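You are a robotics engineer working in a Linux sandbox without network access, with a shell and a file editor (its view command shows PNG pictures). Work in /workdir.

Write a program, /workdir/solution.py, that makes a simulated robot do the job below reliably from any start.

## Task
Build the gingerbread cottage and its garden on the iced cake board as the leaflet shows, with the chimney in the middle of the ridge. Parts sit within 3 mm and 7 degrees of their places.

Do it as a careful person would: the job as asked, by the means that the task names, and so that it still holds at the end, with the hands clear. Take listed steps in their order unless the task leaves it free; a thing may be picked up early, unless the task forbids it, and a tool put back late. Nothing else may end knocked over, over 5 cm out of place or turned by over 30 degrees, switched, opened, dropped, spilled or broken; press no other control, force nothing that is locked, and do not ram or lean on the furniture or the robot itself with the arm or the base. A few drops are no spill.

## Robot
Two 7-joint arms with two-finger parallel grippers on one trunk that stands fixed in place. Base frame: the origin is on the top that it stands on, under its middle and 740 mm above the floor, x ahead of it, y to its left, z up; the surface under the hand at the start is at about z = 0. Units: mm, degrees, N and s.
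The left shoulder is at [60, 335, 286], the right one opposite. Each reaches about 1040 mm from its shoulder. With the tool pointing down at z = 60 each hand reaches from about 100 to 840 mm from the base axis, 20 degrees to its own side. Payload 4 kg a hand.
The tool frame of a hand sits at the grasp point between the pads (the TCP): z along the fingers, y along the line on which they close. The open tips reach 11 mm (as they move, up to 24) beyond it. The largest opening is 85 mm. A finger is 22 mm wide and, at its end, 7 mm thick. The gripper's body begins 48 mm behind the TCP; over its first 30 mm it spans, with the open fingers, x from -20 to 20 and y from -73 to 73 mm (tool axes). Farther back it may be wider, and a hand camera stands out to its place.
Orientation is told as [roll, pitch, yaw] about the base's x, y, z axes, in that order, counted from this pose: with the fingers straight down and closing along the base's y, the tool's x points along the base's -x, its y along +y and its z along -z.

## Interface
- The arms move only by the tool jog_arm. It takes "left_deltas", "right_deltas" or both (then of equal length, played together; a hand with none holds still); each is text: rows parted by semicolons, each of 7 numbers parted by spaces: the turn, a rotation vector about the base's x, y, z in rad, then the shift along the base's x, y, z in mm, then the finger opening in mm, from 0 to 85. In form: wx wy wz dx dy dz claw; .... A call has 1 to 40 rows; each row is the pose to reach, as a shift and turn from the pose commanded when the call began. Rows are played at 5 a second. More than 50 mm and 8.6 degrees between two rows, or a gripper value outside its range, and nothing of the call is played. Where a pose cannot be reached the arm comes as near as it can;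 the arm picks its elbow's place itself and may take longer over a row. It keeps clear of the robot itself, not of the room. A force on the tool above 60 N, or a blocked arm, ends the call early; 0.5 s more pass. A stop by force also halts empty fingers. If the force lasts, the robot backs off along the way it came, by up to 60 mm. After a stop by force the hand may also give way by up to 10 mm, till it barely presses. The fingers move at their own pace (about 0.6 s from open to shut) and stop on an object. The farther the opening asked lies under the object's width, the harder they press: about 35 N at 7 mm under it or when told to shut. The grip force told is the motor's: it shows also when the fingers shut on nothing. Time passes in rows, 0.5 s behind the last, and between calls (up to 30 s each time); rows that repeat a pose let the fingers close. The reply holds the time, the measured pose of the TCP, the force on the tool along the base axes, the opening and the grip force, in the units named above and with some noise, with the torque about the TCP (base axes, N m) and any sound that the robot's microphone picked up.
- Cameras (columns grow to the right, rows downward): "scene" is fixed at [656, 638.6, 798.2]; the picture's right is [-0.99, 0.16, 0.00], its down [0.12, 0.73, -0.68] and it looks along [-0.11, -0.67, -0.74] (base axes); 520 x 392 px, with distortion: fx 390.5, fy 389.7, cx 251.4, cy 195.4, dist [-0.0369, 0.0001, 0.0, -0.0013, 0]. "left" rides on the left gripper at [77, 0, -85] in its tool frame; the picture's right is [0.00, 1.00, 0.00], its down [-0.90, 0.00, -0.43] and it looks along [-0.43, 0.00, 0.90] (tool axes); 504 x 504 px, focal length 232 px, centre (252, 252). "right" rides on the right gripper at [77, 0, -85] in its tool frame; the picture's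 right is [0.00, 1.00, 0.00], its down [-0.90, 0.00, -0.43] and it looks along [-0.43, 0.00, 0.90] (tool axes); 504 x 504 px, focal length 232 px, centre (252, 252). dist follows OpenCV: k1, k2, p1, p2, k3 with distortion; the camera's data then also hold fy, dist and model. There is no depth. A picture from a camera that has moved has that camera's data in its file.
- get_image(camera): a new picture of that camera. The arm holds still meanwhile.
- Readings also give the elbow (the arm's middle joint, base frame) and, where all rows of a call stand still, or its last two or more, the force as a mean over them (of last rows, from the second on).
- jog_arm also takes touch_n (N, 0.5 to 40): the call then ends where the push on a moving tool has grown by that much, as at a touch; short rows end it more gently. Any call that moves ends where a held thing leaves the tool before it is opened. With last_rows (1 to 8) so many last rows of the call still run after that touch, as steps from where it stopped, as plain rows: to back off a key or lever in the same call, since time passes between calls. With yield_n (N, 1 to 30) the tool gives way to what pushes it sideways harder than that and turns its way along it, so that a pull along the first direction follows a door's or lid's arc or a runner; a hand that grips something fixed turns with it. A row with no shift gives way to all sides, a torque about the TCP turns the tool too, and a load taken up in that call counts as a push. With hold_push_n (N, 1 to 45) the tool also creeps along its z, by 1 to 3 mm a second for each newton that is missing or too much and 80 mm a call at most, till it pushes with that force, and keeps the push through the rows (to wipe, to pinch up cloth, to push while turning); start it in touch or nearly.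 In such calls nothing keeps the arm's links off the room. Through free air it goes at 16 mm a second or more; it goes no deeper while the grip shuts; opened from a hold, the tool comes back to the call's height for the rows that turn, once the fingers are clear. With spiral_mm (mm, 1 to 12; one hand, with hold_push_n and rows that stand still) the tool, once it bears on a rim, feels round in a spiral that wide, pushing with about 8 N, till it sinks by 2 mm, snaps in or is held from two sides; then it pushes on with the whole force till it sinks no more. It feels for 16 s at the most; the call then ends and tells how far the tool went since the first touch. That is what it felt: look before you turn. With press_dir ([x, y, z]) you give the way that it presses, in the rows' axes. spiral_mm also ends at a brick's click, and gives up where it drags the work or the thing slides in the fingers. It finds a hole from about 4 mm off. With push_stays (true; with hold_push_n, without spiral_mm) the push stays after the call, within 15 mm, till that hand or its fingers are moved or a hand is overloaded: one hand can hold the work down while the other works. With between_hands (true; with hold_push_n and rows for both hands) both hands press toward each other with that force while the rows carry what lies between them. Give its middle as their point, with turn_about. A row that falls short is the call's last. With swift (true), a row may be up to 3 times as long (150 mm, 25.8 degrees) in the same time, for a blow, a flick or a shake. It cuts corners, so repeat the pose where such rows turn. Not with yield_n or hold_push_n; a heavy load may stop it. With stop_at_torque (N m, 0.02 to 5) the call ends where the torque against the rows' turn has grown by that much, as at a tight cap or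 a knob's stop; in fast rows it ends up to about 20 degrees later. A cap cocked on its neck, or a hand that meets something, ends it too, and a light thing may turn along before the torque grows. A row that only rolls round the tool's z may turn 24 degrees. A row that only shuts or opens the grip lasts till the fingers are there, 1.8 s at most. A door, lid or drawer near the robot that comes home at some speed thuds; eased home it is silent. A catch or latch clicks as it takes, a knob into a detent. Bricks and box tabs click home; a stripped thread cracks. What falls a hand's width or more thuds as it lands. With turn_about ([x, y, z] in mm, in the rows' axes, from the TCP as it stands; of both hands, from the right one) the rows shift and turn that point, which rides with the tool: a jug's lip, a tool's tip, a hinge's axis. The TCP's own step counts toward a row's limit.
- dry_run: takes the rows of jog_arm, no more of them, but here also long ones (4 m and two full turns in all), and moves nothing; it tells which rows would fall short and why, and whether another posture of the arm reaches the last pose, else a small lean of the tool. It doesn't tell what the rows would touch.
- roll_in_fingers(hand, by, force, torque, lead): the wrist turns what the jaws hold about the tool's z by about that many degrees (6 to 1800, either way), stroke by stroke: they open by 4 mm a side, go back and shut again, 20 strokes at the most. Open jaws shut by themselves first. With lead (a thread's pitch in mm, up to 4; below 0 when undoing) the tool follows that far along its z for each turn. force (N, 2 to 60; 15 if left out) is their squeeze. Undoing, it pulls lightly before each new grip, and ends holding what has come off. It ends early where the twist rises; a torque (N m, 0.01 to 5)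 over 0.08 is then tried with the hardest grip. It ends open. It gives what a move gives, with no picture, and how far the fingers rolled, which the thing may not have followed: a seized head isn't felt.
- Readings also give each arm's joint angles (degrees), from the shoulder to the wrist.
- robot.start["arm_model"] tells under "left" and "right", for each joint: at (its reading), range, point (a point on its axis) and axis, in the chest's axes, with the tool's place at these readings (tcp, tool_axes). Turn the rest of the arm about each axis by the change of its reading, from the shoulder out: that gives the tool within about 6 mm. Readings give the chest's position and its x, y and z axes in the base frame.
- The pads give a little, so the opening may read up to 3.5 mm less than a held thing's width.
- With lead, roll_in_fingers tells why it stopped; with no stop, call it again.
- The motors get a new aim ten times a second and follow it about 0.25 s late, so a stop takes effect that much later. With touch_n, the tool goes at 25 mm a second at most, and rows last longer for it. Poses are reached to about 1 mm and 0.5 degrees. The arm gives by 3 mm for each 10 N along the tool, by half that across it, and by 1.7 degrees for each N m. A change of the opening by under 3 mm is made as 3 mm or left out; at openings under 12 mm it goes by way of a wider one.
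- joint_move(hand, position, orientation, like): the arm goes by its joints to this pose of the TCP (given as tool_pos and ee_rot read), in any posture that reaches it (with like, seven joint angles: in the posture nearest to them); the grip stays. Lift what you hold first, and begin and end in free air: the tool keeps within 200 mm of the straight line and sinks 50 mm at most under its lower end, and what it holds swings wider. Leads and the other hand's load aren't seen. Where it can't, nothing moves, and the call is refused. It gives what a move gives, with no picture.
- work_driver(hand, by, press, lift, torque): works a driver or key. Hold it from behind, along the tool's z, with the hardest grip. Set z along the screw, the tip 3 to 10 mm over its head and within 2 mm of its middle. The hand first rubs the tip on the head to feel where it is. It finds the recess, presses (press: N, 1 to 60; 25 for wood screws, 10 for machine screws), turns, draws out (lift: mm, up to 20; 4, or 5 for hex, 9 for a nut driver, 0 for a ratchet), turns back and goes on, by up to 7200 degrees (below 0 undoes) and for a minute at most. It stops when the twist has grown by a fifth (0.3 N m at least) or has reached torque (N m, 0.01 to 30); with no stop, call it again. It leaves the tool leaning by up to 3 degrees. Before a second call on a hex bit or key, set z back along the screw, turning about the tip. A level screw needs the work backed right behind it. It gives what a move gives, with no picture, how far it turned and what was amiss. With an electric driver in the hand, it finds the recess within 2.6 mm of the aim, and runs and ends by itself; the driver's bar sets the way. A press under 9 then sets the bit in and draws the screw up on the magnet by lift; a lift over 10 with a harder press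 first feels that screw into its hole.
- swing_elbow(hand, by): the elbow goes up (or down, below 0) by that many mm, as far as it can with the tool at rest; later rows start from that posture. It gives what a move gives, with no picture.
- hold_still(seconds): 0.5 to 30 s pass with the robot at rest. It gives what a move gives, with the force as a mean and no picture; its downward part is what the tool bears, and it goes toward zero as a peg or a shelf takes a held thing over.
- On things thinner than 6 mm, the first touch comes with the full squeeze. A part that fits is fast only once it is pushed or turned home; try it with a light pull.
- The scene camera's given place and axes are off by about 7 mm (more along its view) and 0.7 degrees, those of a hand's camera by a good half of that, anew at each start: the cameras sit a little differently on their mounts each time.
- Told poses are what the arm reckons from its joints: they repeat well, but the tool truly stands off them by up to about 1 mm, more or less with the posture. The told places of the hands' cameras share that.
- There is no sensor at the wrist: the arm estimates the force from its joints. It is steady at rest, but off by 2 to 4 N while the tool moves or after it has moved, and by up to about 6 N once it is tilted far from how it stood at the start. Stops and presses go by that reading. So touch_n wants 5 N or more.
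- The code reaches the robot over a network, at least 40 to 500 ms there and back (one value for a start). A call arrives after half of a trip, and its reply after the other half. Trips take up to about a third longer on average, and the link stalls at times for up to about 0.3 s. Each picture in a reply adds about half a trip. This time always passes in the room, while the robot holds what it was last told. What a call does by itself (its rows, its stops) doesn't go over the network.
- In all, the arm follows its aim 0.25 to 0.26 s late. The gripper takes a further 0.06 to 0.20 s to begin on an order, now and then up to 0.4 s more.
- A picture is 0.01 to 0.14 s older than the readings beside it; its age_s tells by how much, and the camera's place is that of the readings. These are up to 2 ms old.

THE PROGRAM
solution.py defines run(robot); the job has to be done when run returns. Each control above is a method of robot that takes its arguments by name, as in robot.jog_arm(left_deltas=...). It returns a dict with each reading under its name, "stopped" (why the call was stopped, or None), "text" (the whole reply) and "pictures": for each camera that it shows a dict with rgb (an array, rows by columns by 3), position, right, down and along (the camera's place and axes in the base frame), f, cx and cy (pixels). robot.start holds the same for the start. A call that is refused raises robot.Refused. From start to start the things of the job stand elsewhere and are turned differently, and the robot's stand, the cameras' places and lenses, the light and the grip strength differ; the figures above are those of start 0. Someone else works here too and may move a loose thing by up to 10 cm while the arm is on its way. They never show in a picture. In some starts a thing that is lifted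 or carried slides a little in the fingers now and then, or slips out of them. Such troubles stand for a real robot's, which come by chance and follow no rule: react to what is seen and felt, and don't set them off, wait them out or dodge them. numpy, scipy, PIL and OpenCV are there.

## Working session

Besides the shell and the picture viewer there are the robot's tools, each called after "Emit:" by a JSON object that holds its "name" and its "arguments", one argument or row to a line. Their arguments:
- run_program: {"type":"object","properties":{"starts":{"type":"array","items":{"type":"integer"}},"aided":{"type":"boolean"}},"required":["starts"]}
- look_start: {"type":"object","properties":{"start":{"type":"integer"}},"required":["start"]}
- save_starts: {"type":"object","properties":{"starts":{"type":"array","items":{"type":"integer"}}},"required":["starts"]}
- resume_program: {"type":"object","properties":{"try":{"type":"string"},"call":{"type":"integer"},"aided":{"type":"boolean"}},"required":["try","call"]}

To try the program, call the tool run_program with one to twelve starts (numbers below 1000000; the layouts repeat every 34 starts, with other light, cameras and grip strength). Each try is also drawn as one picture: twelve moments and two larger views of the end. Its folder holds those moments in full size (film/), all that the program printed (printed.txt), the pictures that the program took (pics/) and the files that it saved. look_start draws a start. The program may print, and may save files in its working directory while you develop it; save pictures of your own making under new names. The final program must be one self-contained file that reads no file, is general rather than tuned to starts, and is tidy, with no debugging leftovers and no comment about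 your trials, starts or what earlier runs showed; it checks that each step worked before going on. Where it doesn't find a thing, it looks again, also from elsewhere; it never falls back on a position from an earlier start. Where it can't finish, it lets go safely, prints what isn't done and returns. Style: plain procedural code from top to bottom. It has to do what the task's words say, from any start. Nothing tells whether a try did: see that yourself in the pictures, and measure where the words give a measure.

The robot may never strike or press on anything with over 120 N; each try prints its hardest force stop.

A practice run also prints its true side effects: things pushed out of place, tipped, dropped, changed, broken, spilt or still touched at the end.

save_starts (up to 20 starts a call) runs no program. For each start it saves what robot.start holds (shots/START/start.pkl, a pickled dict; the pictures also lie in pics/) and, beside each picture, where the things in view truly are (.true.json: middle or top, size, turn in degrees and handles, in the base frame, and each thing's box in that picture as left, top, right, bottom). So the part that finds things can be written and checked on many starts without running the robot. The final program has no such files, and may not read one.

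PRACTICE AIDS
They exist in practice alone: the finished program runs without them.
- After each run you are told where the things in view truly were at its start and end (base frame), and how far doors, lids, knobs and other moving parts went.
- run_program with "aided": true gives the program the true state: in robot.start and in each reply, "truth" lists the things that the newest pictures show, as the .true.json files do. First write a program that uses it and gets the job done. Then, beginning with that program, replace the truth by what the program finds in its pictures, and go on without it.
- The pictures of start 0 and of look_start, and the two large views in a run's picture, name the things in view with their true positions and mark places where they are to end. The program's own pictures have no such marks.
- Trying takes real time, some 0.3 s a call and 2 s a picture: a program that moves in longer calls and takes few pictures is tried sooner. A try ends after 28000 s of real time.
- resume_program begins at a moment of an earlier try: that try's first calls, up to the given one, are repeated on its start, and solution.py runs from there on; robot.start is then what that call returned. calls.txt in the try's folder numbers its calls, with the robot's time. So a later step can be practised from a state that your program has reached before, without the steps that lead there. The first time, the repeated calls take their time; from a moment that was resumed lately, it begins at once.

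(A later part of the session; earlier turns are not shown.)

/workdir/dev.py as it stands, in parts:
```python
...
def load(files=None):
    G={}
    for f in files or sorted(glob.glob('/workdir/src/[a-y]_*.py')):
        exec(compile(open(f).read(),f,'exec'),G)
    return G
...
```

```bash
cd /workdir && for s in 83 76; do echo == $s; cat runs/020_start$s/printed.txt | head; grep -n "NOTE" runs/020_start$s/log.txt; tail -25 runs/020_start$s/log.txt | cut -c1-220; done
```

```text
== 83
Stopped: the chimney could not be found. Not in place: chimney, lower tree half, upper tree half, tall sunflower, short sunflower, short sunflower, cat, fence, fence.
286:240 NOTE rehearsed drop at [651.59 381.03 100.98] share 0.24
295   spot no [673.13 397.39  24.24] 
297   swing left like [-68.  26. -66.  94.  24.  76.  89.] got [ 2.  1.  3. -1. -0. -0.  2.] 
299   fit 212 v 91 board m 0.00 [-0. -0.  0.  0. -0.  0.] 
299   SEARCH [617.72   3.75] -157
299   fit 213 v 91 board m 0.02 [ 0.56 -3.54 -0.07  0.02  0.01 -0.5 ] 
299   fit 214 v 91 rack m 0.88 [ 2.11 -1.13 -0.21  0.08  0.2   0.01] 
299   fit 215 v 91 chimney m 0.24 [ 1.49  2.28 -0.06  0.05 -0.04 -1.38] true-est [ -33.5 -328.2 -738.8] yaw -46 tilt 180
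299   fit 216 v 91 chimney m 0.30 [ 0.37 -0.74  0.08 -0.01 -0.   -0.04] true-est [ -6.9 855.9 234.7] yaw 25 tilt 180
299   spot yes [ 426.99 -463.71   15.68] true-est [ -6.9 855.9 234.7] yaw 25 tilt 180
301   fit 217 v 92 rack m 0.00 [-0.  0.  0.  0.  0. -0.] 
301   SEARCH [466.23 -17.84] -28
301   fit 218 v 92 rack m 0.01 [ 0.4   1.14  0.03  0.   -0.04 -0.01] 
301   fit 219 v 92 chimney m 0.16 [-0.82  0.68 -0.09  0.02 -0.   -2.76] true-est [ 10.5 -20.1 847.1] yaw -68 tilt 180
301   fit 220 v 92 chimney m 0.20 [ 0.41 -1.29  0.09  0.01 -0.01  0.39] true-est [-12.2 898.9  33.5] yaw 36 tilt 180
301   spot no [ 426.99 -463.71   15.68] 
303   fit 221 v 93 board m 0.84 [ 0.14  0.93  0.29  0.07 -0.11 -0.03] 
303   fit 222 v 93 rack m 0.94 [-0.83 -0.09 -0.42  0.05  0.2  -0.01] 
303   spot no [ 426.99 -463.71   15.68] 
305   fit 223 v 94 board m 0.00 [0. 0. 0. 0. 0. 0.] 
305   SEARCH [429.73   2.81] 159
305   fit 224 v 94 board m 0.00 [ 0. -0.  0. -0.  0. -0.] 
305   fit 225 v 94 rack m 0.94 [ 0.58 -0.22 -0.19  0.03  0.    0.11] 
305   spot no [ 426.99 -463.71   15.68] 
307   swing right like [-69.  26. -67.  94.  24.  76.  89.] got [ 2.  1.  3. -2.  1.  0.  2.] 
307 END real 874
== 76
Stopped: row 1 steps farther than a row can; nothing moved. Not in place: chimney, lower tree half, upper tree half, tall sunflower, short sunflower, short sunflower, cat, fence, fence.
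215   fit 135 v 68 rack m 0.88 [-0.87 -0.19  0.16 -0.02  0.11 -0.01] 
215   fit 136 v 68 chimney m 0.82 [-0.51  0.37 -0.01 -0.03  0.   -4.76] true-est [-0.1 -0.8  1.5] yaw -1 tilt 88
215   spot yes [498.61 336.42  15.81] true-est [0.1 0.8 1.5] yaw -1 tilt 88
217   fit 137 v 69 rack m 1.00 [ 0.14  0.23 -0.31 -0.06  0.02 -0.06] 
217   fit 138 v 69 chimney m 0.86 [-0.5   0.83 -0.8   0.22  0.26 -4.85] true-est [-1.2 -0.6  0.2] yaw 0 tilt 88
217   spot yes [497.77 337.45  14.8 ] true-est [1.2 0.6 0.2] yaw 0 tilt 88
217 PLAN chimney None t 425.7 real 533
217 PLAN chimney ('left', 'rack', 'tilt 90 w 24 cost 51') t 425.7 real 540
219   fit 139 v 70 rack m 0.99 [-0.18 -0.02 -0.15 -0.09  0.03 -0.01] 
219   fit 140 v 70 chimney m 0.73 [-0.35  0.7  -0.78  0.07  0.07 -4.87] true-est [-1.2 -0.5  0.1] yaw 0 tilt 88
219   spot yes [497.75 337.56  14.82] true-est [1.2 0.5 0.1] yaw 0 tilt 88
226   squeeze True 23.1 23.9 2.8
228  TAKE True
229 REFUSED jog_arm row 1 steps farther than a row can; nothing moved
231   fit 141 v 72 rack m 0.93 [-0.7  -0.05 -0.14 -0.12 -0.02  0.09] 
231   fit 142 v 72 chimney m 0.75 [-0.41  0.3   0.29  0.07 -0.13  0.18] true-est [ 1.4 -0.   0.9] yaw 4 tilt 88
231   watch True slid [-0.37 -0.39  0.42 -0.18  0.13 -0.07] off [17.7   0.69  0.39 -0.08  0.38  0.16] aside -0.0 true-est [ 1.4 -0.   0.9] yaw 4 tilt 88 F 2.7
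231  HOVER True
234   fit 143 v 73 rack m 0.94 [-1.16 -0.18 -0.25 -0.08 -0.05 -0.25] 
234   fit 144 v 73 chimney m 0.74 [-0.25  0.03  0.25 -0.09 -0.12  0.01] true-est [1.2 0.5 0.9] yaw 1 tilt 88
234   watch True slid [-0.69 -0.45  0.68 -0.19  0.24  0.01] off [-0.14  0.07  0.33  0.15  0.05  0.02] aside 0.0 true-est [1.2 0.5 0.9] yaw 1 tilt 88 F 2.9
234  LOWER True
236  SET_BACK None
238   swing left like [-69.  26. -66.  94.  24.  76.  89.] got [ 2.  1.  3. -2.  0. -0.  2.] 
238 END real 582
```

```bash
cd /workdir && sed -n '284,400p' runs/020_start83/log.txt | cut -c1-200
```

```text
238  TAKE True
240   LOWGRIP 0.1 30.8
240 NOTE rehearsed drop at [651.59 381.03 100.98] share 0.24
241  PUT False
243   fit 144 v 68 board m 0.00 [ 0.  0.  0.  0. -0. -0.] 
243   SEARCH [555.56 203.66] -161
243   fit 145 v 68 board m 0.00 [-0.02 -0.03  0.   -0.   -0.   -0.  ] 
243   fit 146 v 68 rack m 0.90 [-0.03 -0.42 -0.19 -0.03  0.02  0.03] 
243   fit 147 v 68 chimney m 0.28 [ 3.42  2.21  0.22 -0.14 -0.01 -0.16] true-est [ -5.    1.3 -12.8] yaw 6 tilt 180
243   spot yes [674.34 396.07  24.37] true-est [ -5.    1.3 -12.8] yaw 6 tilt 180
245   fit 148 v 69 rack m 0.94 [ 0.37  0.47 -0.02  0.01  0.19  0.02] 
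245   fit 149 v 69 chimney m 0.33 [ 0.57  0.12  0.19 -0.06  0.03 -1.15] true-est [-5.1  0.9 -1. ] yaw 1 tilt 180
245   spot no [674.34 396.07  24.37] 
247   fit 150 v 70 board m 0.95 [-0.21 -0.17  0.29 -0.05  0.02 -0.01] 
247   fit 151 v 70 rack m 0.85 [-0.09 -0.11  0.13  0.    0.01 -0.14] 
247   fit 152 v 70 chimney m 0.42 [-0.65 -0.5  -0.05 -0.07 -0.02 -0.2 ] true-est [-4.6 -1.3 -8.4] yaw 4 tilt 180
247   spot yes [669.29 396.68  24.62] true-est [-4.6 -1.3 -8.4] yaw 4 tilt 180
249   fit 153 v 71 rack m 0.95 [-0.28  0.1  -0.1   0.01  0.26  0.13] 
249   fit 154 v 71 chimney m 0.37 [ 0.29  0.2   0.14 -0.15  0.02 -0.33] true-est [-5.6  1.  -1.6] yaw -3 tilt 180
249   spot no [669.29 396.68  24.62] 
251   fit 155 v 72 board m 0.00 [0. 0. 0. 0. 0. 0.] 
251   SEARCH [525.74 243.86] -141
251   fit 156 v 72 board m 0.00 [ 0. -0.  0. -0.  0.  0.] 
251   fit 157 v 72 rack m 0.92 [-0.46  0.01 -0.15 -0.03 -0.13 -0.08] 
251   spot no [669.29 396.68  24.62] 
253   swing left like [-68.  26. -66.  94.  24.  76.  89.] got [ 1.  1.  3. -1.  0. -0.  2.] 
255   fit 158 v 73 board m 0.00 [-0.  0.  0. -0.  0. -0.] 
255   SEARCH [609.74   3.86] -141
255   fit 159 v 73 board m 0.00 [0.01 0.04 0.   0.   0.   0.  ] 
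255   fit 160 v 73 rack m 0.95 [ 1.81 -1.   -0.25 -0.04  0.07 -0.  ] 
255   fit 161 v 73 chimney m 0.18 [-0.16  4.44 -0.48  0.02  0.02  1.25] true-est [ -18.5 -854.4 -176.7] yaw 25 tilt 180
255   spot yes [ 503.58 -466.06   15.12] true-est [ -18.5 -854.4 -176.7] yaw 25 tilt 180
257   fit 162 v 74 rack m 0.00 [0. 0. 0. 0. 0. 0.] 
257   SEARCH [301.83  34.6 ] -12
257   fit 163 v 74 rack m 0.03 [ 0.59 -1.13  0.02 -0.02 -0.01 -0.17] 
257   fit 164 v 74 chimney m 0.31 [-1.57  2.05 -0.22  0.02 -0.07 -9.89] true-est [ -19.3 -857.9 -219.6] yaw 23 tilt 180
257   spot no [ 503.58 -466.06   15.12] 
259   fit 165 v 75 board m 0.92 [-0.13  0.6  -0.23 -0.09 -0.14 -0.04] 
259   fit 166 v 75 rack m 0.93 [-1.19 -0.38  0.14 -0.05  0.27  0.09] 
259   spot no [ 503.58 -466.06   15.12] 
261   fit 167 v 76 board m 0.00 [-0.  0.  0. -0. -0. -0.] 
261   SEARCH [429.96   3.29] 159
261   fit 168 v 76 board m 0.00 [ 0.  0.  0.  0. -0. -0.] 
261   fit 169 v 76 rack m 0.94 [ 1.54  0.05 -0.22  0.02 -0.08 -0.05] 
261   fit 170 v 76 chimney m 0.25 [-0.19  1.79 -0.1  -0.   -0.01 -1.97] true-est [  10.4 -207.9  853.8] yaw -69 tilt 180
261   spot yes [ 514.6  -474.23   15.5 ] true-est [  10.4 -207.9  853.8] yaw -69 tilt 180
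263   fit 171 v 77 rack m 0.00 [ 0.  0.  0. -0. -0.  0.] 
263   SEARCH [318.19  40.28] -14
263   fit 172 v 77 rack m 0.05 [ 1.46 -1.84 -0.    0.    0.01 -0.02] 
263   fit 173 v 77 chimney m 0.32 [ 0.23  1.4  -0.04 -0.12  0.08  1.77] true-est [  6.5 381.9 780.8] yaw -37 tilt 180
263   spot no [ 514.6  -474.23   15.5 ] 
265   swing right like [-69.  26. -67.  94.  24.  76.  89.] got [ 2.  1.  3. -2.  0. -0.  2.] 
267   fit 174 v 78 board m 0.00 [ 0.  0.  0. -0. -0. -0.] 
267   SEARCH [651.96 243.29] -141
267   fit 175 v 78 board m 0.00 [-1.15  0.04 -0.   -0.   -0.   -0.04] 
267   fit 176 v 78 rack m 0.88 [-1.    1.15 -0.12 -0.06 -0.14  0.05] 
267   fit 177 v 78 chimney m 0.46 [ 0.68  0.84  0.04 -0.12  0.2   1.32] true-est [-4.3  0.5 -8.2] yaw 1 tilt 180
267   spot yes [669.71 395.08  24.94] true-est [-4.3  0.5 -8.2] yaw 1 tilt 180
269   fit 178 v 79 rack m 0.95 [-0.36  0.2  -0.08  0.02  0.18  0.01] 
269   fit 179 v 79 chimney m 0.34 [ 0.27  0.04 -0.08 -0.03 -0.03  1.1 ] true-est [-5.4  1.1 -1.4] yaw -1 tilt 180
269   spot no [669.71 395.08  24.94] 
271   fit 180 v 80 board m 0.96 [ 0.02 -0.79  0.16  0.07  0.26  0.04] 
271   fit 181 v 80 rack m 0.85 [ 0.44 -0.58  0.03 -0.02 -0.12 -0.05] 
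271   spot no [669.71 395.08  24.94] 
273   fit 182 v 81 board m 0.00 [ 0. -0.  0. -0. -0. -0.] 
273   SEARCH [531.81 244.06] -141
273   fit 183 v 81 board m 0.00 [ 0.  0.  0. -0.  0.  0.] 
273   fit 184 v 81 rack m 0.89 [-1.1   0.51 -0.22 -0.1  -0.05 -0.05] 
273   fit 185 v 81 chimney m 0.12 [ 1.33 -0.    0.03  0.01 -0.01 -1.59] true-est [-4.9 -2.5 -3. ] yaw -46 tilt 180
273   spot no [669.71 395.08  24.94] 
275   swing left like [-68.  26. -66.  94.  24.  76.  89.] got [ 1.  1.  3. -1. -0. -1.  2.] 
277   fit 186 v 82 board m 0.00 [0. 0. 0. 0. 0. 0.] 
277   SEARCH [633.81   4.06] -150
277   fit 187 v 82 board m 0.01 [ 0.74 -1.05 -0.01  0.    0.   -0.14] 
277   fit 188 v 82 rack m 0.91 [ 1.52 -0.44 -0.43  0.   -0.12  0.02] 
277   spot no [669.71 395.08  24.94] 
279   fit 189 v 83 board m 0.88 [ 0.38  0.33 -0.28  0.01  0.12 -0.1 ] 
279   fit 190 v 83 rack m 0.89 [-0.86 -0.06 -0.25  0.08 -0.05 -0.13] 
279   spot no [669.71 395.08  24.94] 
281   fit 191 v 84 board m 0.00 [ 0. -0.  0. -0. -0. -0.] 
281   SEARCH [429.49   3.68] 159
281   fit 192 v 84 board m 0.00 [ 0. -0.  0.  0.  0. -0.] 
281   fit 193 v 84 rack m 0.92 [ 1.94  0.13 -0.29  0.08 -0.02  0.08] 
281   fit 194 v 84 chimney m 0.29 [-1.96  0.56  0.02 -0.04 -0.06 -2.46] true-est [  10.  -174.1  856.2] yaw -66 tilt 180
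281   spot yes [ 541.11 -473.31   15.62] true-est [  10.  -174.1  856.2] yaw -66 tilt 180
283   fit 195 v 85 rack m 0.00 [ 0.  0.  0. -0.  0.  0.] 
283   SEARCH [348.76  53.2 ] -18
283   fit 196 v 85 rack m 0.03 [ 4.03 -3.57 -0.02  0.02  0.02  0.61] 
283   fit 197 v 85 chimney m 0.37 [  0.16  -0.9    0.04   0.06  -0.04 -10.06] true-est [  9.  397.9 770.7] yaw -36 tilt 180
283   spot no [ 541.11 -473.31   15.62] 
285   swing right like [-69.  26. -67.  94.  24.  76.  89.] got [ 1.  2.  2. -2.  1. -0.  1.] 
287   fit 198 v 86 board m 0.00 [ 0.  0.  0.  0. -0. -0.] 
287   SEARCH [591.49 199.68] -141
287   fit 199 v 86 board m 0.01 [-0.38 -0.    0.01 -0.    0.   -0.08] 
287   fit 200 v 86 rack m 0.86 [-1.6   0.03  0.09  0.17  0.32  0.09] 
287   fit 201 v 86 chimney m 0.28 [-0.75  0.3  -0.05 -0.11 -0.05  0.25] true-est [-5.4  2.3 -9.7] yaw 5 tilt 180
287   spot yes [671.94 393.99  23.86] true-est [-5.4  2.3 -9.7] yaw 5 tilt 180
289   fit 202 v 87 rack m 0.94 [-0.43  0.15  0.07  0.01  0.2   0.05] 
289   fit 203 v 87 chimney m 0.30 [ 0.49  0.05  0.28 -0.06  0.04  0.61] true-est [-5.   0.9 -1.6] yaw -1 tilt 180
289   spot no [671.94 393.99  23.86] 
291   fit 204 v 88 board m 0.92 [-0.24 -0.03  0.29  0.09 -0.12  0.12] 
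291   fit 205 v 88 rack m 0.87 [ 0.66  0.29  0.12 -0.03  0.08 -0.14] 
291   fit 206 v 88 chimney m 0.47 [ 0.78 -0.31  0.07  0.05  0.01  0.56] true-est [ -5.1  -0.3 -12.2] yaw -1 tilt 180
291   spot yes [673.13 397.39  24.24] true-est [ -5.1  -0.3 -12.2] yaw -1 tilt 180
293   fit 207 v 89 rack m 0.93 [-0.68 -0.   -0.04  0.02  0.2   0.12] 
293   fit 208 v 89 chimney m 0.33 [-0.14 -0.11 -0.02 -0.05 -0.04  0.44] true-est [-5.4  1.1 -1.8] yaw -2 tilt 180
293   spot no [673.13 397.39  24.24] 
295   fit 209 v 90 board m 0.00 [-0.  0.  0.  0.  0.  0.] 
295   SEARCH [527.72 243.75] -141
295   fit 210 v 90 board m 0.00 [ 0.  0.  0. -0. -0. -0.] 
295   fit 211 v 90 rack m 0.91 [-0.62 -0.36 -0.09  0.01  0.01 -0.1 ] 
295   spot no [673.13 397.39  24.24] 
297   swing left like [-68.  26. -66.  94.  24.  76.  89.] got [ 2.  1.  3. -1. -0. -0.  2.] 
299   fit 212 v 91 board m 0.00 [-0. -0.  0.  0. -0.  0.] 
299   SEARCH [617.72   3.75] -157
299   fit 213 v 91 board m 0.02 [ 0.56 -3.54 -0.07  0.02  0.01 -0.5 ] 
299   fit 214 v 91 rack m 0.88 [ 2.11 -1.13 -0.21  0.08  0.2   0.01] 
```

```bash
cd /workdir && cat dev.py; cat tmp/sv.py; cat brief.py; for s in 81 68 70 73 79 93; do echo == $s; grep -n -B3 -A1 "REFUSED" runs/020_start$s/log.txt | cut -c1-160; done
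```

```text
import glob,pickle,sys,time,os
def load(files=None):
    G={}
    for f in files or sorted(glob.glob('/workdir/src/[a-y]_*.py')):
        exec(compile(open(f).read(),f,'exec'),G)
    return G
def overlay(G,view,bodies,others,k=3,crop=None):
    import cv2,numpy as np
    im=cv2.resize(view['rgb'],None,fx=k,fy=k,interpolation=cv2.INTER_CUBIC)
    pts,n,c=G['outline_points'](view,bodies,others)
    if len(pts):
        px=G['project'](view,pts)[0];off,seen=G['edge_offsets'](view,px,n,c,2)
        for p,d,s,cc in zip(px,off,seen,c):
            q=((p+0.5)*k-0.5).round().astype(int)
            cv2.circle(im,tuple(q),1,((0,255,0) if cc[3] else (0,255,255)) if s and abs(d)<0.9 else ((255,255,0) if cc[3] else (255,0,255)),-1)
    if crop: im=im[crop[1]*k:crop[3]*k,crop[0]*k:crop[2]*k]
    return im
def recload(run):
    return pickle.load(open(run+'/rec.pkl','rb'))
def review(G,R,i):
    """rebuild view i with hues and hand"""
    import numpy as np
    V=R['views'][i];v=dict(V['view'])
    r,g,b=np.moveaxis(v['rgb'].astype(np.float32),2,0);v['hues']=np.dstack([r-g,g-b,b,2*np.log(r+20)])
    v['hands']=[dict(pose=V['tools'][h],prisms=G['gripper_prisms'](V['gaps'][h]+1)) for h in V['tools']]
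    return v
def rebody(G,b):
    b=dict(b);n=b['name']
    if n=='board': b['prisms']=G.setdefault('_bp',None) or G['board_prisms']();G['_bp']=b['prisms']
    elif n=='rack': b['prisms']=G.setdefault('_rp',None) or G['rack_and_parts']()[0]['prisms'];G['_rp']=b['prisms']
    elif n=='chimney': b['prisms']=G['CHIMNEY']
    else: b['prisms']=[G['prism'](G['KINDS'][n][0],7.0,'brown')]
    return b
def showfit(G,R,k,zoom=2,crop=None,after=True):
    F=R['fits'][k];bs=[rebody(G,b) for b in F['bodies']];os_=[rebody(G,b) for b in F['others']]
    if after: G['move'](bs,F['change'])
    return [overlay(G,review(G,R,i),bs,os_,zoom,crop) for i in [F['view']]]
import sys;sys.path.insert(0,'/workdir')
from dev import *;from show import montage
import cv2
R=recload(sys.argv[1]);ks=eval(sys.argv[2]);z=float(sys.argv[3]);c=eval(sys.argv[4]);cols=int(sys.argv[5])
ims=[]
for k in ks:
    im=cv2.resize(R['views'][k]['view']['rgb'][c[1]:c[3],c[0]:c[2]],None,fx=z,fy=z,interpolation=cv2.INTER_CUBIC)
    cv2.putText(im,str(k),(4,16),0,0.6,(255,0,255),2);ims.append(im)
montage(ims,cols,'/workdir/tmp/a.png')
"""Shows only the notable lines of a try's log."""
import sys,re,numpy as np
for run in sys.argv[1:]:
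    print('==',run);plan=None
    for l in open(run+'/log.txt'):
        l=l.rstrip();show=False
        if 'PLAN' in l: plan=l;continue
        if re.search('STOPPED|HEARD|JOINTS|LOWGRIP|REFUSED|False|Error|Traceback|File|NOTE|SCAN|SET_BACK|ODD',l): show=True
        m=re.search(r'true-est \[([^\]]*)\]',l)
        if m and np.abs(np.array(m.group(1).split(),float)).max()>2.4: show=True
        m=re.search(r' m ([\d.]+) ',l)
        if m and float(m.group(1))<0.6: show=True
        if show:
            if plan: print(plan[:110]);plan=None
            print(re.sub(r' +',' ',l)[:170])
== 81
398-310   spot yes [654.55 321.83  15.48] true-est [-0.5 -0.9 -1.3] yaw -1 tilt 88
399-315   squeeze True 23.4 24.0 2.8
400-317  TAKE True
401:318 REFUSED jog_arm row 1 steps farther than a row can; nothing moved
402-320   fit 200 v 90 rack m 0.74 [-1.01 -0.53  0.23  0.08  0.4   0.07] 
== 68
190-163   spot yes [673.99 323.08  28.  ] true-est [ 1.1 -0.3  1. ] yaw -0 tilt 0
191-174   squeeze True 22.5 23.6 3.1
192-176  TAKE True
193:177 REFUSED jog_arm row 1 steps farther than a row can; nothing moved
194-179   fit 97 v 50 rack m 0.93 [-0.35 -0.98  0.01  0.03  0.21  0.05] 
== 70
186-161   spot yes [660.03 315.73  29.08] true-est [ 1.  -1.4 -0.1] yaw -0 tilt 0
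187-172   squeeze True 22.5 23.7 2.9
188-174  TAKE True
189:175 REFUSED jog_arm row 1 steps farther than a row can; nothing moved
190-177   fit 97 v 50 rack m 0.87 [-0.04 -0.88  0.03  0.02  0.21  0.01] 
== 73
184-166   spot yes [661.28 393.33  28.41] true-est [-0.2 -0.8  0.6] yaw 0 tilt 0
185-175   squeeze True 22.8 23.7 2.7
186-177  TAKE True
187:178 REFUSED jog_arm row 1 steps farther than a row can; nothing moved
188-180   fit 96 v 50 rack m 0.88 [ 0.62  0.02 -0.    0.07  0.03  0.06] 
== 79
197-167   spot yes [688.75 205.76  27.56] true-est [-0.1  0.8  1.4] yaw 0 tilt 0
198-178   squeeze True 30.5 31.7 2.5
199-180  TAKE True
200:181 REFUSED jog_arm row 1 steps farther than a row can; nothing moved
201-183   fit 102 v 52 rack m 0.96 [ 0.63  0.23  0.05  0.01  0.06 -0.13] 
== 93
189-165   spot yes [649.63  -2.95  28.81] true-est [ 0.4 -1.1  0.2] yaw -0 tilt 0
190-174   squeeze True 22.8 23.7 2.9
191-176  TAKE True
192:177 REFUSED jog_arm row 1 steps farther than a row can; nothing moved
193-179   fit 98 v 51 rack m 0.60 [ 0.04  0.41  0.06  0.02 -0.01  0.19] 
```

```bash
cd /workdir && for s in 83 84 81 75 76 68 70 73 79 93; do echo "== $s"; grep -E "PLAN|LOWER|PUT|INSPECT|STOPPED|HEARD|HOVER False|TAKE False" runs/020_start$s/log.txt | awk '{ if ($2=="PLAN") printf "\n%s %s %s:", $1,$3,$4; else printf " %s=%s", $2,$3 }' | grep -E "False|STOPPED|HEARD" | cut -c1-160; echo; done
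```

```text
== 83
125 roof slab: LOWER=False LOWER=True PUT=False
149 roof slab: LOWER=False LOWER=True PUT=False
173 roof slab: LOWER=False LOWER=True PUT=False
227 chimney ('left',: PUT=False

== 84
109 roof slab: LOWER=False LOWER=True PUT=False
133 roof slab: LOWER=False STOPPED=jog_arm LOWER=False PUT=False
161 roof slab: LOWER=False LOWER=True PUT=False
187 roof slab: LOWER=False LOWER=True PUT=False
211 roof slab: LOWER=False LOWER=True PUT=False
286 chimney ('left',: PUT=False

== 81
112 roof slab: LOWER=False LOWER=True PUT=False
136 roof slab: LOWER=False LOWER=True PUT=False
160 roof slab: LOWER=False LOWER=True PUT=False
182 roof slab: LOWER=False LOWER=True PUT=False
212 roof slab: LOWER=False LOWER=True PUT=False
238 roof slab: LOWER=False LOWER=True PUT=False

== 75
161 chimney ('left',: PUT=False

== 76
31 wall ('left',: LOWER=False LOWER=True PUT=False
55 wall ('left',: LOWER=False LOWER=True PUT=False
169 roof slab: LOWER=False LOWER=True PUT=False

== 68

== 70

== 73

== 79
31 wall ('left',: LOWER=False LOWER=True PUT=True INSPECT=True

== 93
```

```bash
cd /workdir && cat check.py; ls runs/020_start84; cat runs/020_start84/printed.txt
```

```text
"""End-state check of tries against the truth that the harness recorded."""
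import sys,pickle,numpy as np,re,glob
sys.path.insert(0,'/workdir')
from dev import load
G=load();shift,turn,apply,inv,Z=(G[k] for k in('shift','turn','apply','inv','Z'))
def centre(kind):
    pr=G['CHIMNEY'] if kind=='chimney' else [G['prism'](G['KINDS'][kind][0],7.,'brown')]
    d=G['dots_of']([dict(pose=np.eye(4),prisms=pr)]);return (d.min(0)+d.max(0))/2
def same(kind,name): return kind.split()[-1] in name and kind.split()[0] in name
def judge(T):
    b=[t for t in T if 'board' in t['name']][0];B=shift(*b['centre'][:2],23)@turn(Z,b['yaw']);out=[]
    for kind,place in G['STEPS']:
        P=B@place;c=apply(P,centre(kind));C=[t for t in T if same(kind,t['name'])]
        if not C: out.append((kind,None,None,None));continue
        t=min(C,key=lambda t:np.linalg.norm(t['centre']-c))
        out.append((kind,np.linalg.norm(t['centre']-c),(t['yaw']-G['heading'](P)+90)%180-90,abs(t.get('tilt',0)-(45 if 'slab' in kind else 0)) if 'tilt' in t else 0))
    return out
def show(o):
    bad=[f"{k}: unseen" if d is None else f"{k}: {d:.1f}mm yaw {y:.0f} tilt {t}" for k,d,y,t in o if d is None or d>2.6 or abs(y)>5 or t>5]
    ok=[x for x in o if x[1] is not None]
    return ('BAD '+'; '.join(bad) if bad else 'OK')+'  | worst %.1f mm (%s), yaw %.0f, tilt %.0f'%(max(x[1] for x in ok),max(ok,key=lambda x:x[1])[0],max(abs(x[2]) for x in ok),max(x[3] for x in ok))
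if __name__=='__main__':
  for run in sys.argv[1:]:
    R=pickle.load(open(run+'/rec.pkl','rb'))
    L=[T for c,T in R['truth'] if c==-1]
    T=list({(t['name'],tuple(t['centre'])):t for X in L for t in X}.values())
    print(run,show(judge(T)) if T else 'no truth',open(run+'/log.txt').read().strip().split('\n')[-1])
calls.txt
film
film.png
log.txt
pics
printed.txt
rec.pkl
solution.py
```

```bash
cd /workdir && awk '$1>=105 && $1<=290' runs/020_start81/log.txt | grep -E "PLAN|watch|LOWER|STOPPED|HEARD|INSPECT|stands|SCAN" | sed 's/  */ /g' | cut -c1-200
```

```text
106 watch True slid [ 0.08 -0.56 -0.05 -0.43 -0.16 0.01] off [-0.15 -0.21 21.75 0.18 -0.13 -0.46] aside 0.0 true-est [-0.7 1.2 0.7] yaw -0 tilt 0 F 4.3
108 watch True slid [ 0.13 -0.17 -0.05 -0.16 -0.26 0.02] off [ 1.27 -0.61 0.48 0.1 -0.79 0.1 ] aside 0.0 true-est [-0.7 1.6 0.1] yaw 0 tilt 0 F 3.6
108 LOWER True
112 stands True [ 0.4 -0.16 -0.89 0.68 -0.22 0.27] true-est [-0.5 0.9 0.8] yaw -0 tilt 0
112 INSPECT True
112 PLAN roof slab ('left', 'board', 'tilt 0 w 7.0 cost 3') t 273.5 real 293
125 SCAN roof slab gain 7.3 [ 0. 2. -1.]
125 watch True slid [ 1.06 0.14 -1.04 0.34 -0.32 0.1 ] off [ 1.11 -10.83 17.47 0.98 -0.12 0.27] aside 0.1 true-est [-2. -0.5 -0.3] yaw -0 tilt 32 F 4.5
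128 SCAN roof slab gain 7.4 [-0. 1. -1.]
128 watch True slid [ 0.9 -1.95 -1.13 -1.1 -0.28 0.22] off [ 0.31 -5.7 5.47 -1.79 0.13 -0.07] aside -0.3 true-est [-2.1 -0. -0.1] yaw -1 tilt 35 F 4.7
129 LOWER False
131 watch True slid [-0.16 -0.18 -1.09 0.2 0.01 0.28] off [-1.25 2.19 17.39 1.29 0.05 -0.17] aside 0.0 true-est [-0.5 1.3 -0.4] yaw -1 tilt 1 F 4.8
134 watch True slid [-0.54 -0.45 -1.67 0.11 0.09 0.04] off [-0.4 -0.47 0.15 0.21 -0.05 -0.12] aside 0.0 true-est [-0. 1.1 0.2] yaw 0 tilt 1 F 4.8
134 LOWER True
136 PLAN roof slab ('left', 'board', 'tilt 0 w 7.0 cost 3') t 337.9 real 370
138 SCAN roof slab gain 3.9 [ 0. -3. 0.]
145 SCAN roof slab gain 6.8 [ 0. 1. -0.]
145 watch True slid [ 0.49 -0.08 -0.54 0.18 -0.12 0.13] off [ -0.29 -11.51 17.82 0.1 0.15 -0.01] aside 0.7 true-est [-0.7 -0.6 -0.6] yaw -1 tilt 33 F 4.0
148 watch True slid [ 0.45 -3.17 -1.25 -2.04 -0.1 0.23] off [-0.48 -8.06 5.13 -2.34 0.2 0.06] aside 1.2 true-est [-1.1 -0.9 0.5] yaw -1 tilt 36 F 4.8
149 LOWER False
151 watch True slid [ 0.27 0.06 -1.28 0.34 -0.05 0.2 ] off [ 0.16 3.72 16.1 2.6 -0.36 -0.16] aside 0.0 true-est [0.4 1.1 1. ] yaw -1 tilt 2 F 4.3
155 watch True slid [ 0.27 -0.05 -1.6 0.41 -0.05 -0.07] off [ 0.04 -1.11 17.49 -0.02 -0.16 -0.33] aside 0.0 true-est [0.3 0.9 1.5] yaw -0 tilt 1 F 4.1
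158 watch True slid [ 0.3 -0.01 -1.59 0.44 -0.05 -0.13] off [ 0.45 0.12 0.47 0.42 -0.01 -0.14] aside 0.0 true-est [-0.1 1. 1.1] yaw 0 tilt 1 F 4.0
158 LOWER True
160 PLAN roof slab ('left', 'board', 'tilt 0 w 7.0 cost 3') t 393.6 real 447
171 watch True slid [ 1.22 0.01 -1.09 0.26 -0.34 0.11] off [ 2.14 -11.53 17.27 0.21 -0.01 0.5 ] aside -1.4 true-est [-1.6 -0.2 -0.1] yaw -0 tilt 33 F 3.7
174 watch True slid [ 1.35 -2.11 -1.44 -1.24 -0.39 0.19] off [ 0.07 -6.13 6.8 -1.73 -0.44 -0.16] aside -1.1 true-est [-2.1 -0.7 0.2] yaw 0 tilt 35 F 4.8
175 LOWER False
177 watch True slid [ 1.06 -3.47 -1.42 -2. -0.3 0.23] off [-1.61 -0.61 16.31 -0.84 0.17 -0.08] aside 0.0 true-est [-0. 2.1 0.9] yaw -1 tilt 0 F 3.9
180 watch True slid [ 0.81 -2.68 -1.77 -1.55 -0.2 0.39] off [-0.1 0.74 0.13 0.66 0.08 0.01] aside 0.0 true-est [-0.6 1.9 0.6] yaw 0 tilt 0 F 4.4
180 LOWER True
182 PLAN roof slab ('left', 'board', 'tilt 0 w 7.0 cost 3') t 445.5 real 514
195 SCAN roof slab gain 4.9 [ 0. 1. -1.]
195 watch True slid [ 0.95 0.17 -0.94 0.38 -0.29 0.11] off [ 1.79 -11.53 16.96 0.63 0.13 0.08] aside -0.7 true-est [-2.3 -0.7 0.6] yaw -1 tilt 33 F 4.0
198 watch True slid [ 0.82 -1.49 -1.09 -0.79 -0.26 0.14] off [ 0.04 -5.18 6.4 -1.47 0.21 0.05] aside -0.8 true-est [-2.3 -0. 0.5] yaw -1 tilt 35 F 3.8
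200 SCAN roof slab gain 3.5 [ 1. 1. -2.]
200 watch True slid [-0.39 -6.21 0.07 -4.07 0.08 0.36] off [ 1.02 -7.84 4.35 -4.92 0.3 0.2 ] aside -1.1 true-est [-2. -0.1 -1. ] yaw -1 tilt 38 F 6.3
201 LOWER False
203 watch True slid [-0.22 -0.99 -0.11 -0.31 0.04 0.25] off [-0.76 6.78 15.05 3.94 -0.29 -0.35] aside 0.0 true-est [-1.6 1.3 -0.7] yaw -0 tilt 4 F 4.3
207 SCAN roof slab gain 4.8 [-0. -1. -1.]
207 watch True slid [-0.18 -1.47 -0.13 -0.52 0.03 0.08] off [-0.05 -1.11 17.49 -0.31 -0.15 -0.03] aside 0.0 true-est [-1.7 1.9 -0.3] yaw -0 tilt 2 F 3.8
210 SCAN roof slab gain 2.8 [ 0. 1. -1.]
210 watch True slid [-0.05 -1.26 -0.22 -0.34 0. 0.02] off [ 0.48 -0.27 0.76 0.37 0.19 -0.14] aside 0.0 true-est [-1.1 1.4 -0.3] yaw -0 tilt 2 F 3.6
210 LOWER True
212 PLAN roof slab ('left', 'board', 'tilt 0 w 7.0 cost 3') t 521.5 real 608
214 SCAN roof slab gain 2.4 [ 0. -1. -0.]
223 SCAN roof slab gain 5.4 [ 0. 2. -1.]
223 watch True slid [ 0.25 0.1 -0.69 0.34 -0.06 0.12] off [ -0.14 -10.24 17.55 0.85 -0.07 -0.07] aside 0.5 true-est [-1.4 -0.5 -0.7] yaw 0 tilt 32 F 4.4
226 watch True slid [ 0.29 -2.53 -1.5 -1.65 -0.08 0.09] off [ 0.57 -6.63 6.27 -2.47 0.04 -0.12] aside 1.1 true-est [-0.6 -0.7 0.8] yaw 0 tilt 35 F 4.2
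227 LOWER False
229 watch True slid [ 0.4 0.06 -1.56 0.34 -0.11 0.15] off [-0.3 3.23 16.04 1.65 0.18 0.15] aside -0.0 true-est [-0.2 1.3 0.9] yaw -1 tilt 1 F 4.2
233 watch True slid [ 0.35 -0.01 -1.54 0.45 -0.1 -0.05] off [-0.01 -0.98 18.07 0.14 0.04 -0.42] aside 0.0 true-est [-0. 1. 1.1] yaw -0 tilt 1 F 4.4
236 watch True slid [ 0.27 0.15 -1.53 0.6 -0.06 -0.07] off [ 0.15 0.07 0.05 0.6 -0.01 0.01] aside 0.0 true-est [-0.4 1.4 0.4] yaw 0 tilt 0 F 4.9
236 LOWER True
238 PLAN roof slab ('left', 'board', 'tilt 0 w 7.0 cost 3') t 586.2 real 700
242 SCAN roof slab gain 4.1 [ 0. -3. -0.]
249 SCAN roof slab gain 3.2 [ 0. 1. -0.]
249 watch True slid [ 0.43 0.33 -0.78 0.48 -0.1 0.08] off [ -0.13 -10.26 17.38 0.93 0.29 -0.03] aside -3.2 true-est [-0.9 -0.5 -0.4] yaw -1 tilt 32 F 4.3
252 watch True slid [ 0.5 -1.89 -1.45 -1.11 -0.13 0.05] off [ 1.12 -6.52 6.33 -1.9 -0.34 0.04] aside -2.9 true-est [-1.1 -0.5 0.4] yaw -0 tilt 35 F 4.9
253 LOWER False
255 watch True slid [ 0.34 -2.97 -1.37 -1.72 -0.08 0.22] off [-0.63 -0.45 15.15 -0.75 -0.16 -0.15] aside -0.0 true-est [-0.5 2.2 1. ] yaw -0 tilt 0 F 4.2
258 watch True slid [ 0.29 -3.25 -1.63 -1.61 -0.08 -0.12] off [-0.74 -0.29 0.52 0.3 0.12 -0.28] aside 0.0 true-est [-0.4 2.1 0.7] yaw 1 tilt 1 F 4.2
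258 LOWER True
260 PLAN roof slab ('left', 'board', 'tilt 0 w 7.0 cost 3') t 638.2 real 772
262 SCAN roof slab gain 4.3 [ 0. -2. -0.]
269 watch True slid [ 1.09 0.11 -0.91 0.34 -0.31 0.14] off [ 1.15 -11.09 17.35 0.5 -0.17 0.51] aside -1.3 true-est [-1.8 -0.5 0.6] yaw -0 tilt 33 F 4.4
272 watch True slid [ 1. -1.31 -1.54 -0.7 -0.29 0.22] off [ 0.4 -5.11 4.73 -1.17 0.03 0.12] aside -1.4 true-est [-1.3 -0.8 0.9] yaw 0 tilt 34 F 3.7
274 watch True slid [ 0.64 -1.46 -1.86 -0.83 -0.19 0.18] off [ 0.7 -1.59 -0.11 -0.96 -0.12 -0.05] aside -1.4 true-est [-1. -0.7 1.2] yaw 0 tilt 34 F 4.4
274 LOWER True
280 stands True [-1.33 0.43 -1.56 0.51 -0.03 -0.37] true-est [-0.9 -0.8 0.4] yaw 0 tilt 45
280 INSPECT True
280 PLAN roof slab ('right', 'board', 'tilt 0 w 7.0 cost 11') t 676.5 real 828
```

```bash
cd /workdir && cat tmp/t_force.py; cat tmp/sf.py
```

```text
import sys,re,glob,pickle,numpy as np
np.set_printoptions(precision=1,suppress=True,linewidth=200)
rows=[]
for run in sorted(glob.glob('runs/01[5-9]_start*')):
    R=pickle.load(open(run+'/rec.pkl','rb'));C={c:r for c,n,r in R['calls'] if 't' in r}
    L=open(run+'/log.txt').read().split('\n');kind=hand=None;W=[];h0=None
    for l in L:
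        m=re.search(r"PLAN (.*) \('(\w+)'",l)
        if m: kind,hand=m.groups()
        if 'HOVER True' in l: h0=int(l.split()[0]);W=[]
        elif 'watch' in l: W.append(int(l.split()[0]))
        elif 'LOWER' in l and h0:
            ids=[h0+1]+[w-1 for w in W]
            if all(i in C for i in ids):
                F=np.array([C[i][hand+'_force'] for i in ids]);g=[C[i][hand+'_grasp_force'] for i in ids]
                rows.append((kind,'True' in l,run[5:],h0,F[1:]-F[0],g))
            h0=None
pickle.dump(rows,open('tmp/force.pkl','wb'))
for kind in sorted({r[0] for r in rows}):
    ok=np.array([r[4][-1] for r in rows if r[0]==kind and r[1]])
    print(kind,len(ok),'dFz pct',np.percentile(ok[:,2],[0,5,50,95,100]))
S=[r for r in rows if r[0]=='roof slab']
ok=np.array([r[4][:,2] for r in S if r[1] and len(r[4])==2])
print('slab ok stage1',np.percentile(ok[:,0],[0,5,50,95,100]),'stage2-1',np.percentile(ok[:,1]-ok[:,0],[0,5,50,95,100]))
for r in rows:
    if not r[1]: print(r[0],r[2],r[3],r[4].tolist().__repr__()[:0],*r[4],r[5])
import sys;sys.path.insert(0,'/workdir')
from dev import *;from show import montage
G=load();R=recload(sys.argv[1]);ks=eval(sys.argv[2]);z=int(sys.argv[3]) if len(sys.argv)>3 else 2
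crop=eval(sys.argv[4]) if len(sys.argv)>4 else None
cols=int(sys.argv[5]) if len(sys.argv)>5 else 2
montage([im for k in ks for im in showfit(G,R,k,z,crop)],min(cols,len(ks)),'/workdir/tmp/a.png')
```

```bash
cd /workdir && cat tmp/t_bias.py; python3 - <<'E'
import pickle
R=pickle.load(open('runs/020_start81/rec.pkl','rb'))
for c,T in R['truth']:
    if c==125:
        for t in T: print(t)
E
```

```text
import sys,re,glob,pickle,numpy as np
sys.path.insert(0,'/workdir')
from dev import *
G=load();inv=np.linalg.inv;norm=np.linalg.norm
np.set_printoptions(precision=2,suppress=True,linewidth=200)
rows=[]
for run in sorted(glob.glob('runs/01[6-9]_start*')+glob.glob('runs/02*_start*')):
    R=recload(run);L=open(run+'/log.txt').read().split('\n');byc={V['call']:i for i,V in enumerate(R['views'])}
    kind=None;first=False
    for l in L:
        m=re.search(r"PLAN (.*) \('(\w+)'",l)
        if m: kind,hand=m.groups();first=kind=='roof slab';h0=None
        if first and 'watch' in l and h0 is None: aside=float(re.search(r'aside (\S+)',l).group(1))
        if first and 'HOVER True' in l: h0=int(l.split()[0])
        if first and 'LOWER' in l:
            first=False
            V=R['views'][byc[h0]];N=R['views'][byc[h0]+1];tool=V['tools'][hand]
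            B={}
            e=[]
            for b in N['bodies']:
                if b.get('on')==hand: p=rebody(G,dict(b,pose=tool@b['held']));ax=p['pose'][:3,0];name='slab'
                elif 'gable' in b['name']: p=rebody(G,b);name=b['name']
                elif b['name']=='board': B['board']=np.array([t for t in V['truth'] if 'board' in t['name']][0]['centre'])-b['pose'][:3,3];continue
                else: continue
                c=G['middle_of'](p)[:3,3];T=[t for t in V['truth'] if name in t['name']]
                if T: B[name]=min((np.array(t['centre'])-c for t in T),key=norm)
            if len(B)==4:
                s=np.sign(ax@tool[:3,0]);u=ax*s
                rows.append([B['slab']@u,B['door gable']@u,B['window gable']@u,B['board']@u,aside*s,'True' in l,hand=='left'])
A=np.array(rows,float);err=A[:,0]-A[:,1:3].mean(1)
print(len(A),'mean',A.mean(0),'sd',A.std(0));print('err',err.mean(),err.std(),'left',err[A[:,6]>0].mean(),'right',err[A[:,6]==0].mean())
print('miss',np.c_[A,err][A[:,5]==0]);print('ok err',np.sort(err[A[:,5]>0]))
print('corr aside,err',np.corrcoef(A[:,4],err)[0,1],'slope',np.polyfit(A[:,4],err,1))
{'name': 'iced cake board', 'centre': [455.0, -8.0, 20.0], 'size': [300.0, 240.0, 22.0], 'yaw': 92.0, 'tilt': 0, 'foot_top_z': [9.0, 31.0]}
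{'name': 'gingerbread side wall', 'centre': [409.0, 31.0, 52.0], 'size': [120.0, 7.0, 58.0], 'yaw': -178.0, 'tilt': 0, 'foot_top_z': [23.0, 81.0]}
{'name': 'gingerbread side wall', 'centre': [411.0, -49.0, 52.0], 'size': [120.0, 7.0, 58.0], 'yaw': -178.0, 'tilt': 0, 'foot_top_z': [23.0, 81.0]}
{'name': 'gingerbread door gable', 'centre': [454.0, -8.0, 80.0], 'size': [132.0, 7.0, 114.0], 'yaw': 92.0, 'tilt': 0, 'foot_top_z': [23.0, 137.0]}
{'name': 'gingerbread window gable', 'centre': [366.0, -10.0, 80.0], 'size': [132.0, 7.0, 114.0], 'yaw': 92.0, 'tilt': 0, 'foot_top_z': [23.0, 137.0]}
{'name': 'gingerbread roof slab', 'centre': [402.0, -254.0, 53.0], 'size': [124.0, 7.0, 88.0], 'yaw': 92.0, 'tilt': 0, 'foot_top_z': [9.0, 97.0]}
{'name': 'gingerbread roof slab', 'centre': [411.0, -48.0, 134.0], 'size': [124.0, 7.0, 88.0], 'yaw': 2.0, 'tilt': 32, 'foot_top_z': [95.0, 174.0]}
{'name': 'gingerbread lower tree half', 'centre': [518.0, 209.0, 42.0], 'size': [58.0, 7.0, 66.0], 'yaw': 92.0, 'tilt': 0, 'foot_top_z': [9.0, 75.0]}
{'name': 'gingerbread upper tree half', 'centre': [515.0, 304.0, 52.0], 'size': [58.0, 7.0, 86.0], 'yaw': 92.0, 'tilt': 0, 'foot_top_z': [9.0, 95.0]}
{'name': 'gingerbread tall sunflower', 'centre': [535.0, -350.0, 56.0], 'size': [36.0, 7.0, 93.0], 'yaw': 92.0, 'tilt': 0, 'foot_top_z': [9.0, 102.0]}
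{'name': 'gingerbread short sunflower', 'centre': [533.0, -280.0, 41.0], 'size': [36.0, 7.0, 64.0], 'yaw': 92.0, 'tilt': 0, 'foot_top_z': [9.0, 73.0]}
{'name': 'gingerbread short sunflower', 'centre': [531.0, -211.0, 41.0], 'size': [36.0, 7.0, 64.0], 'yaw': 92.0, 'tilt': 0, 'foot_top_z': [9.0, 73.0]}
{'name': 'gingerbread cat', 'centre': [599.0, -324.0, 36.0], 'size': [34.0, 7.0, 53.0], 'yaw': 92.0, 'tilt': 0, 'foot_top_z': [9.0, 62.0]}
{'name': 'gingerbread fence', 'centre': [596.0, -229.0, 25.0], 'size': [80.0, 7.0, 32.0], 'yaw': 92.0, 'tilt': 0, 'foot_top_z': [9.0, 41.0]}
{'name': 'gingerbread fence', 'centre': [583.0, 221.0, 25.0], 'size': [80.0, 7.0, 32.0], 'yaw': 92.0, 'tilt': 0, 'foot_top_z': [9.0, 41.0]}
{'name': 'gingerbread chimney', 'centre': [653.0, 322.0, 16.0], 'size': [32.0, 24.0, 40.0], 'yaw': 139.0, 'tilt': 88, 'foot_top_z': [-1.0, 32.0]}
```

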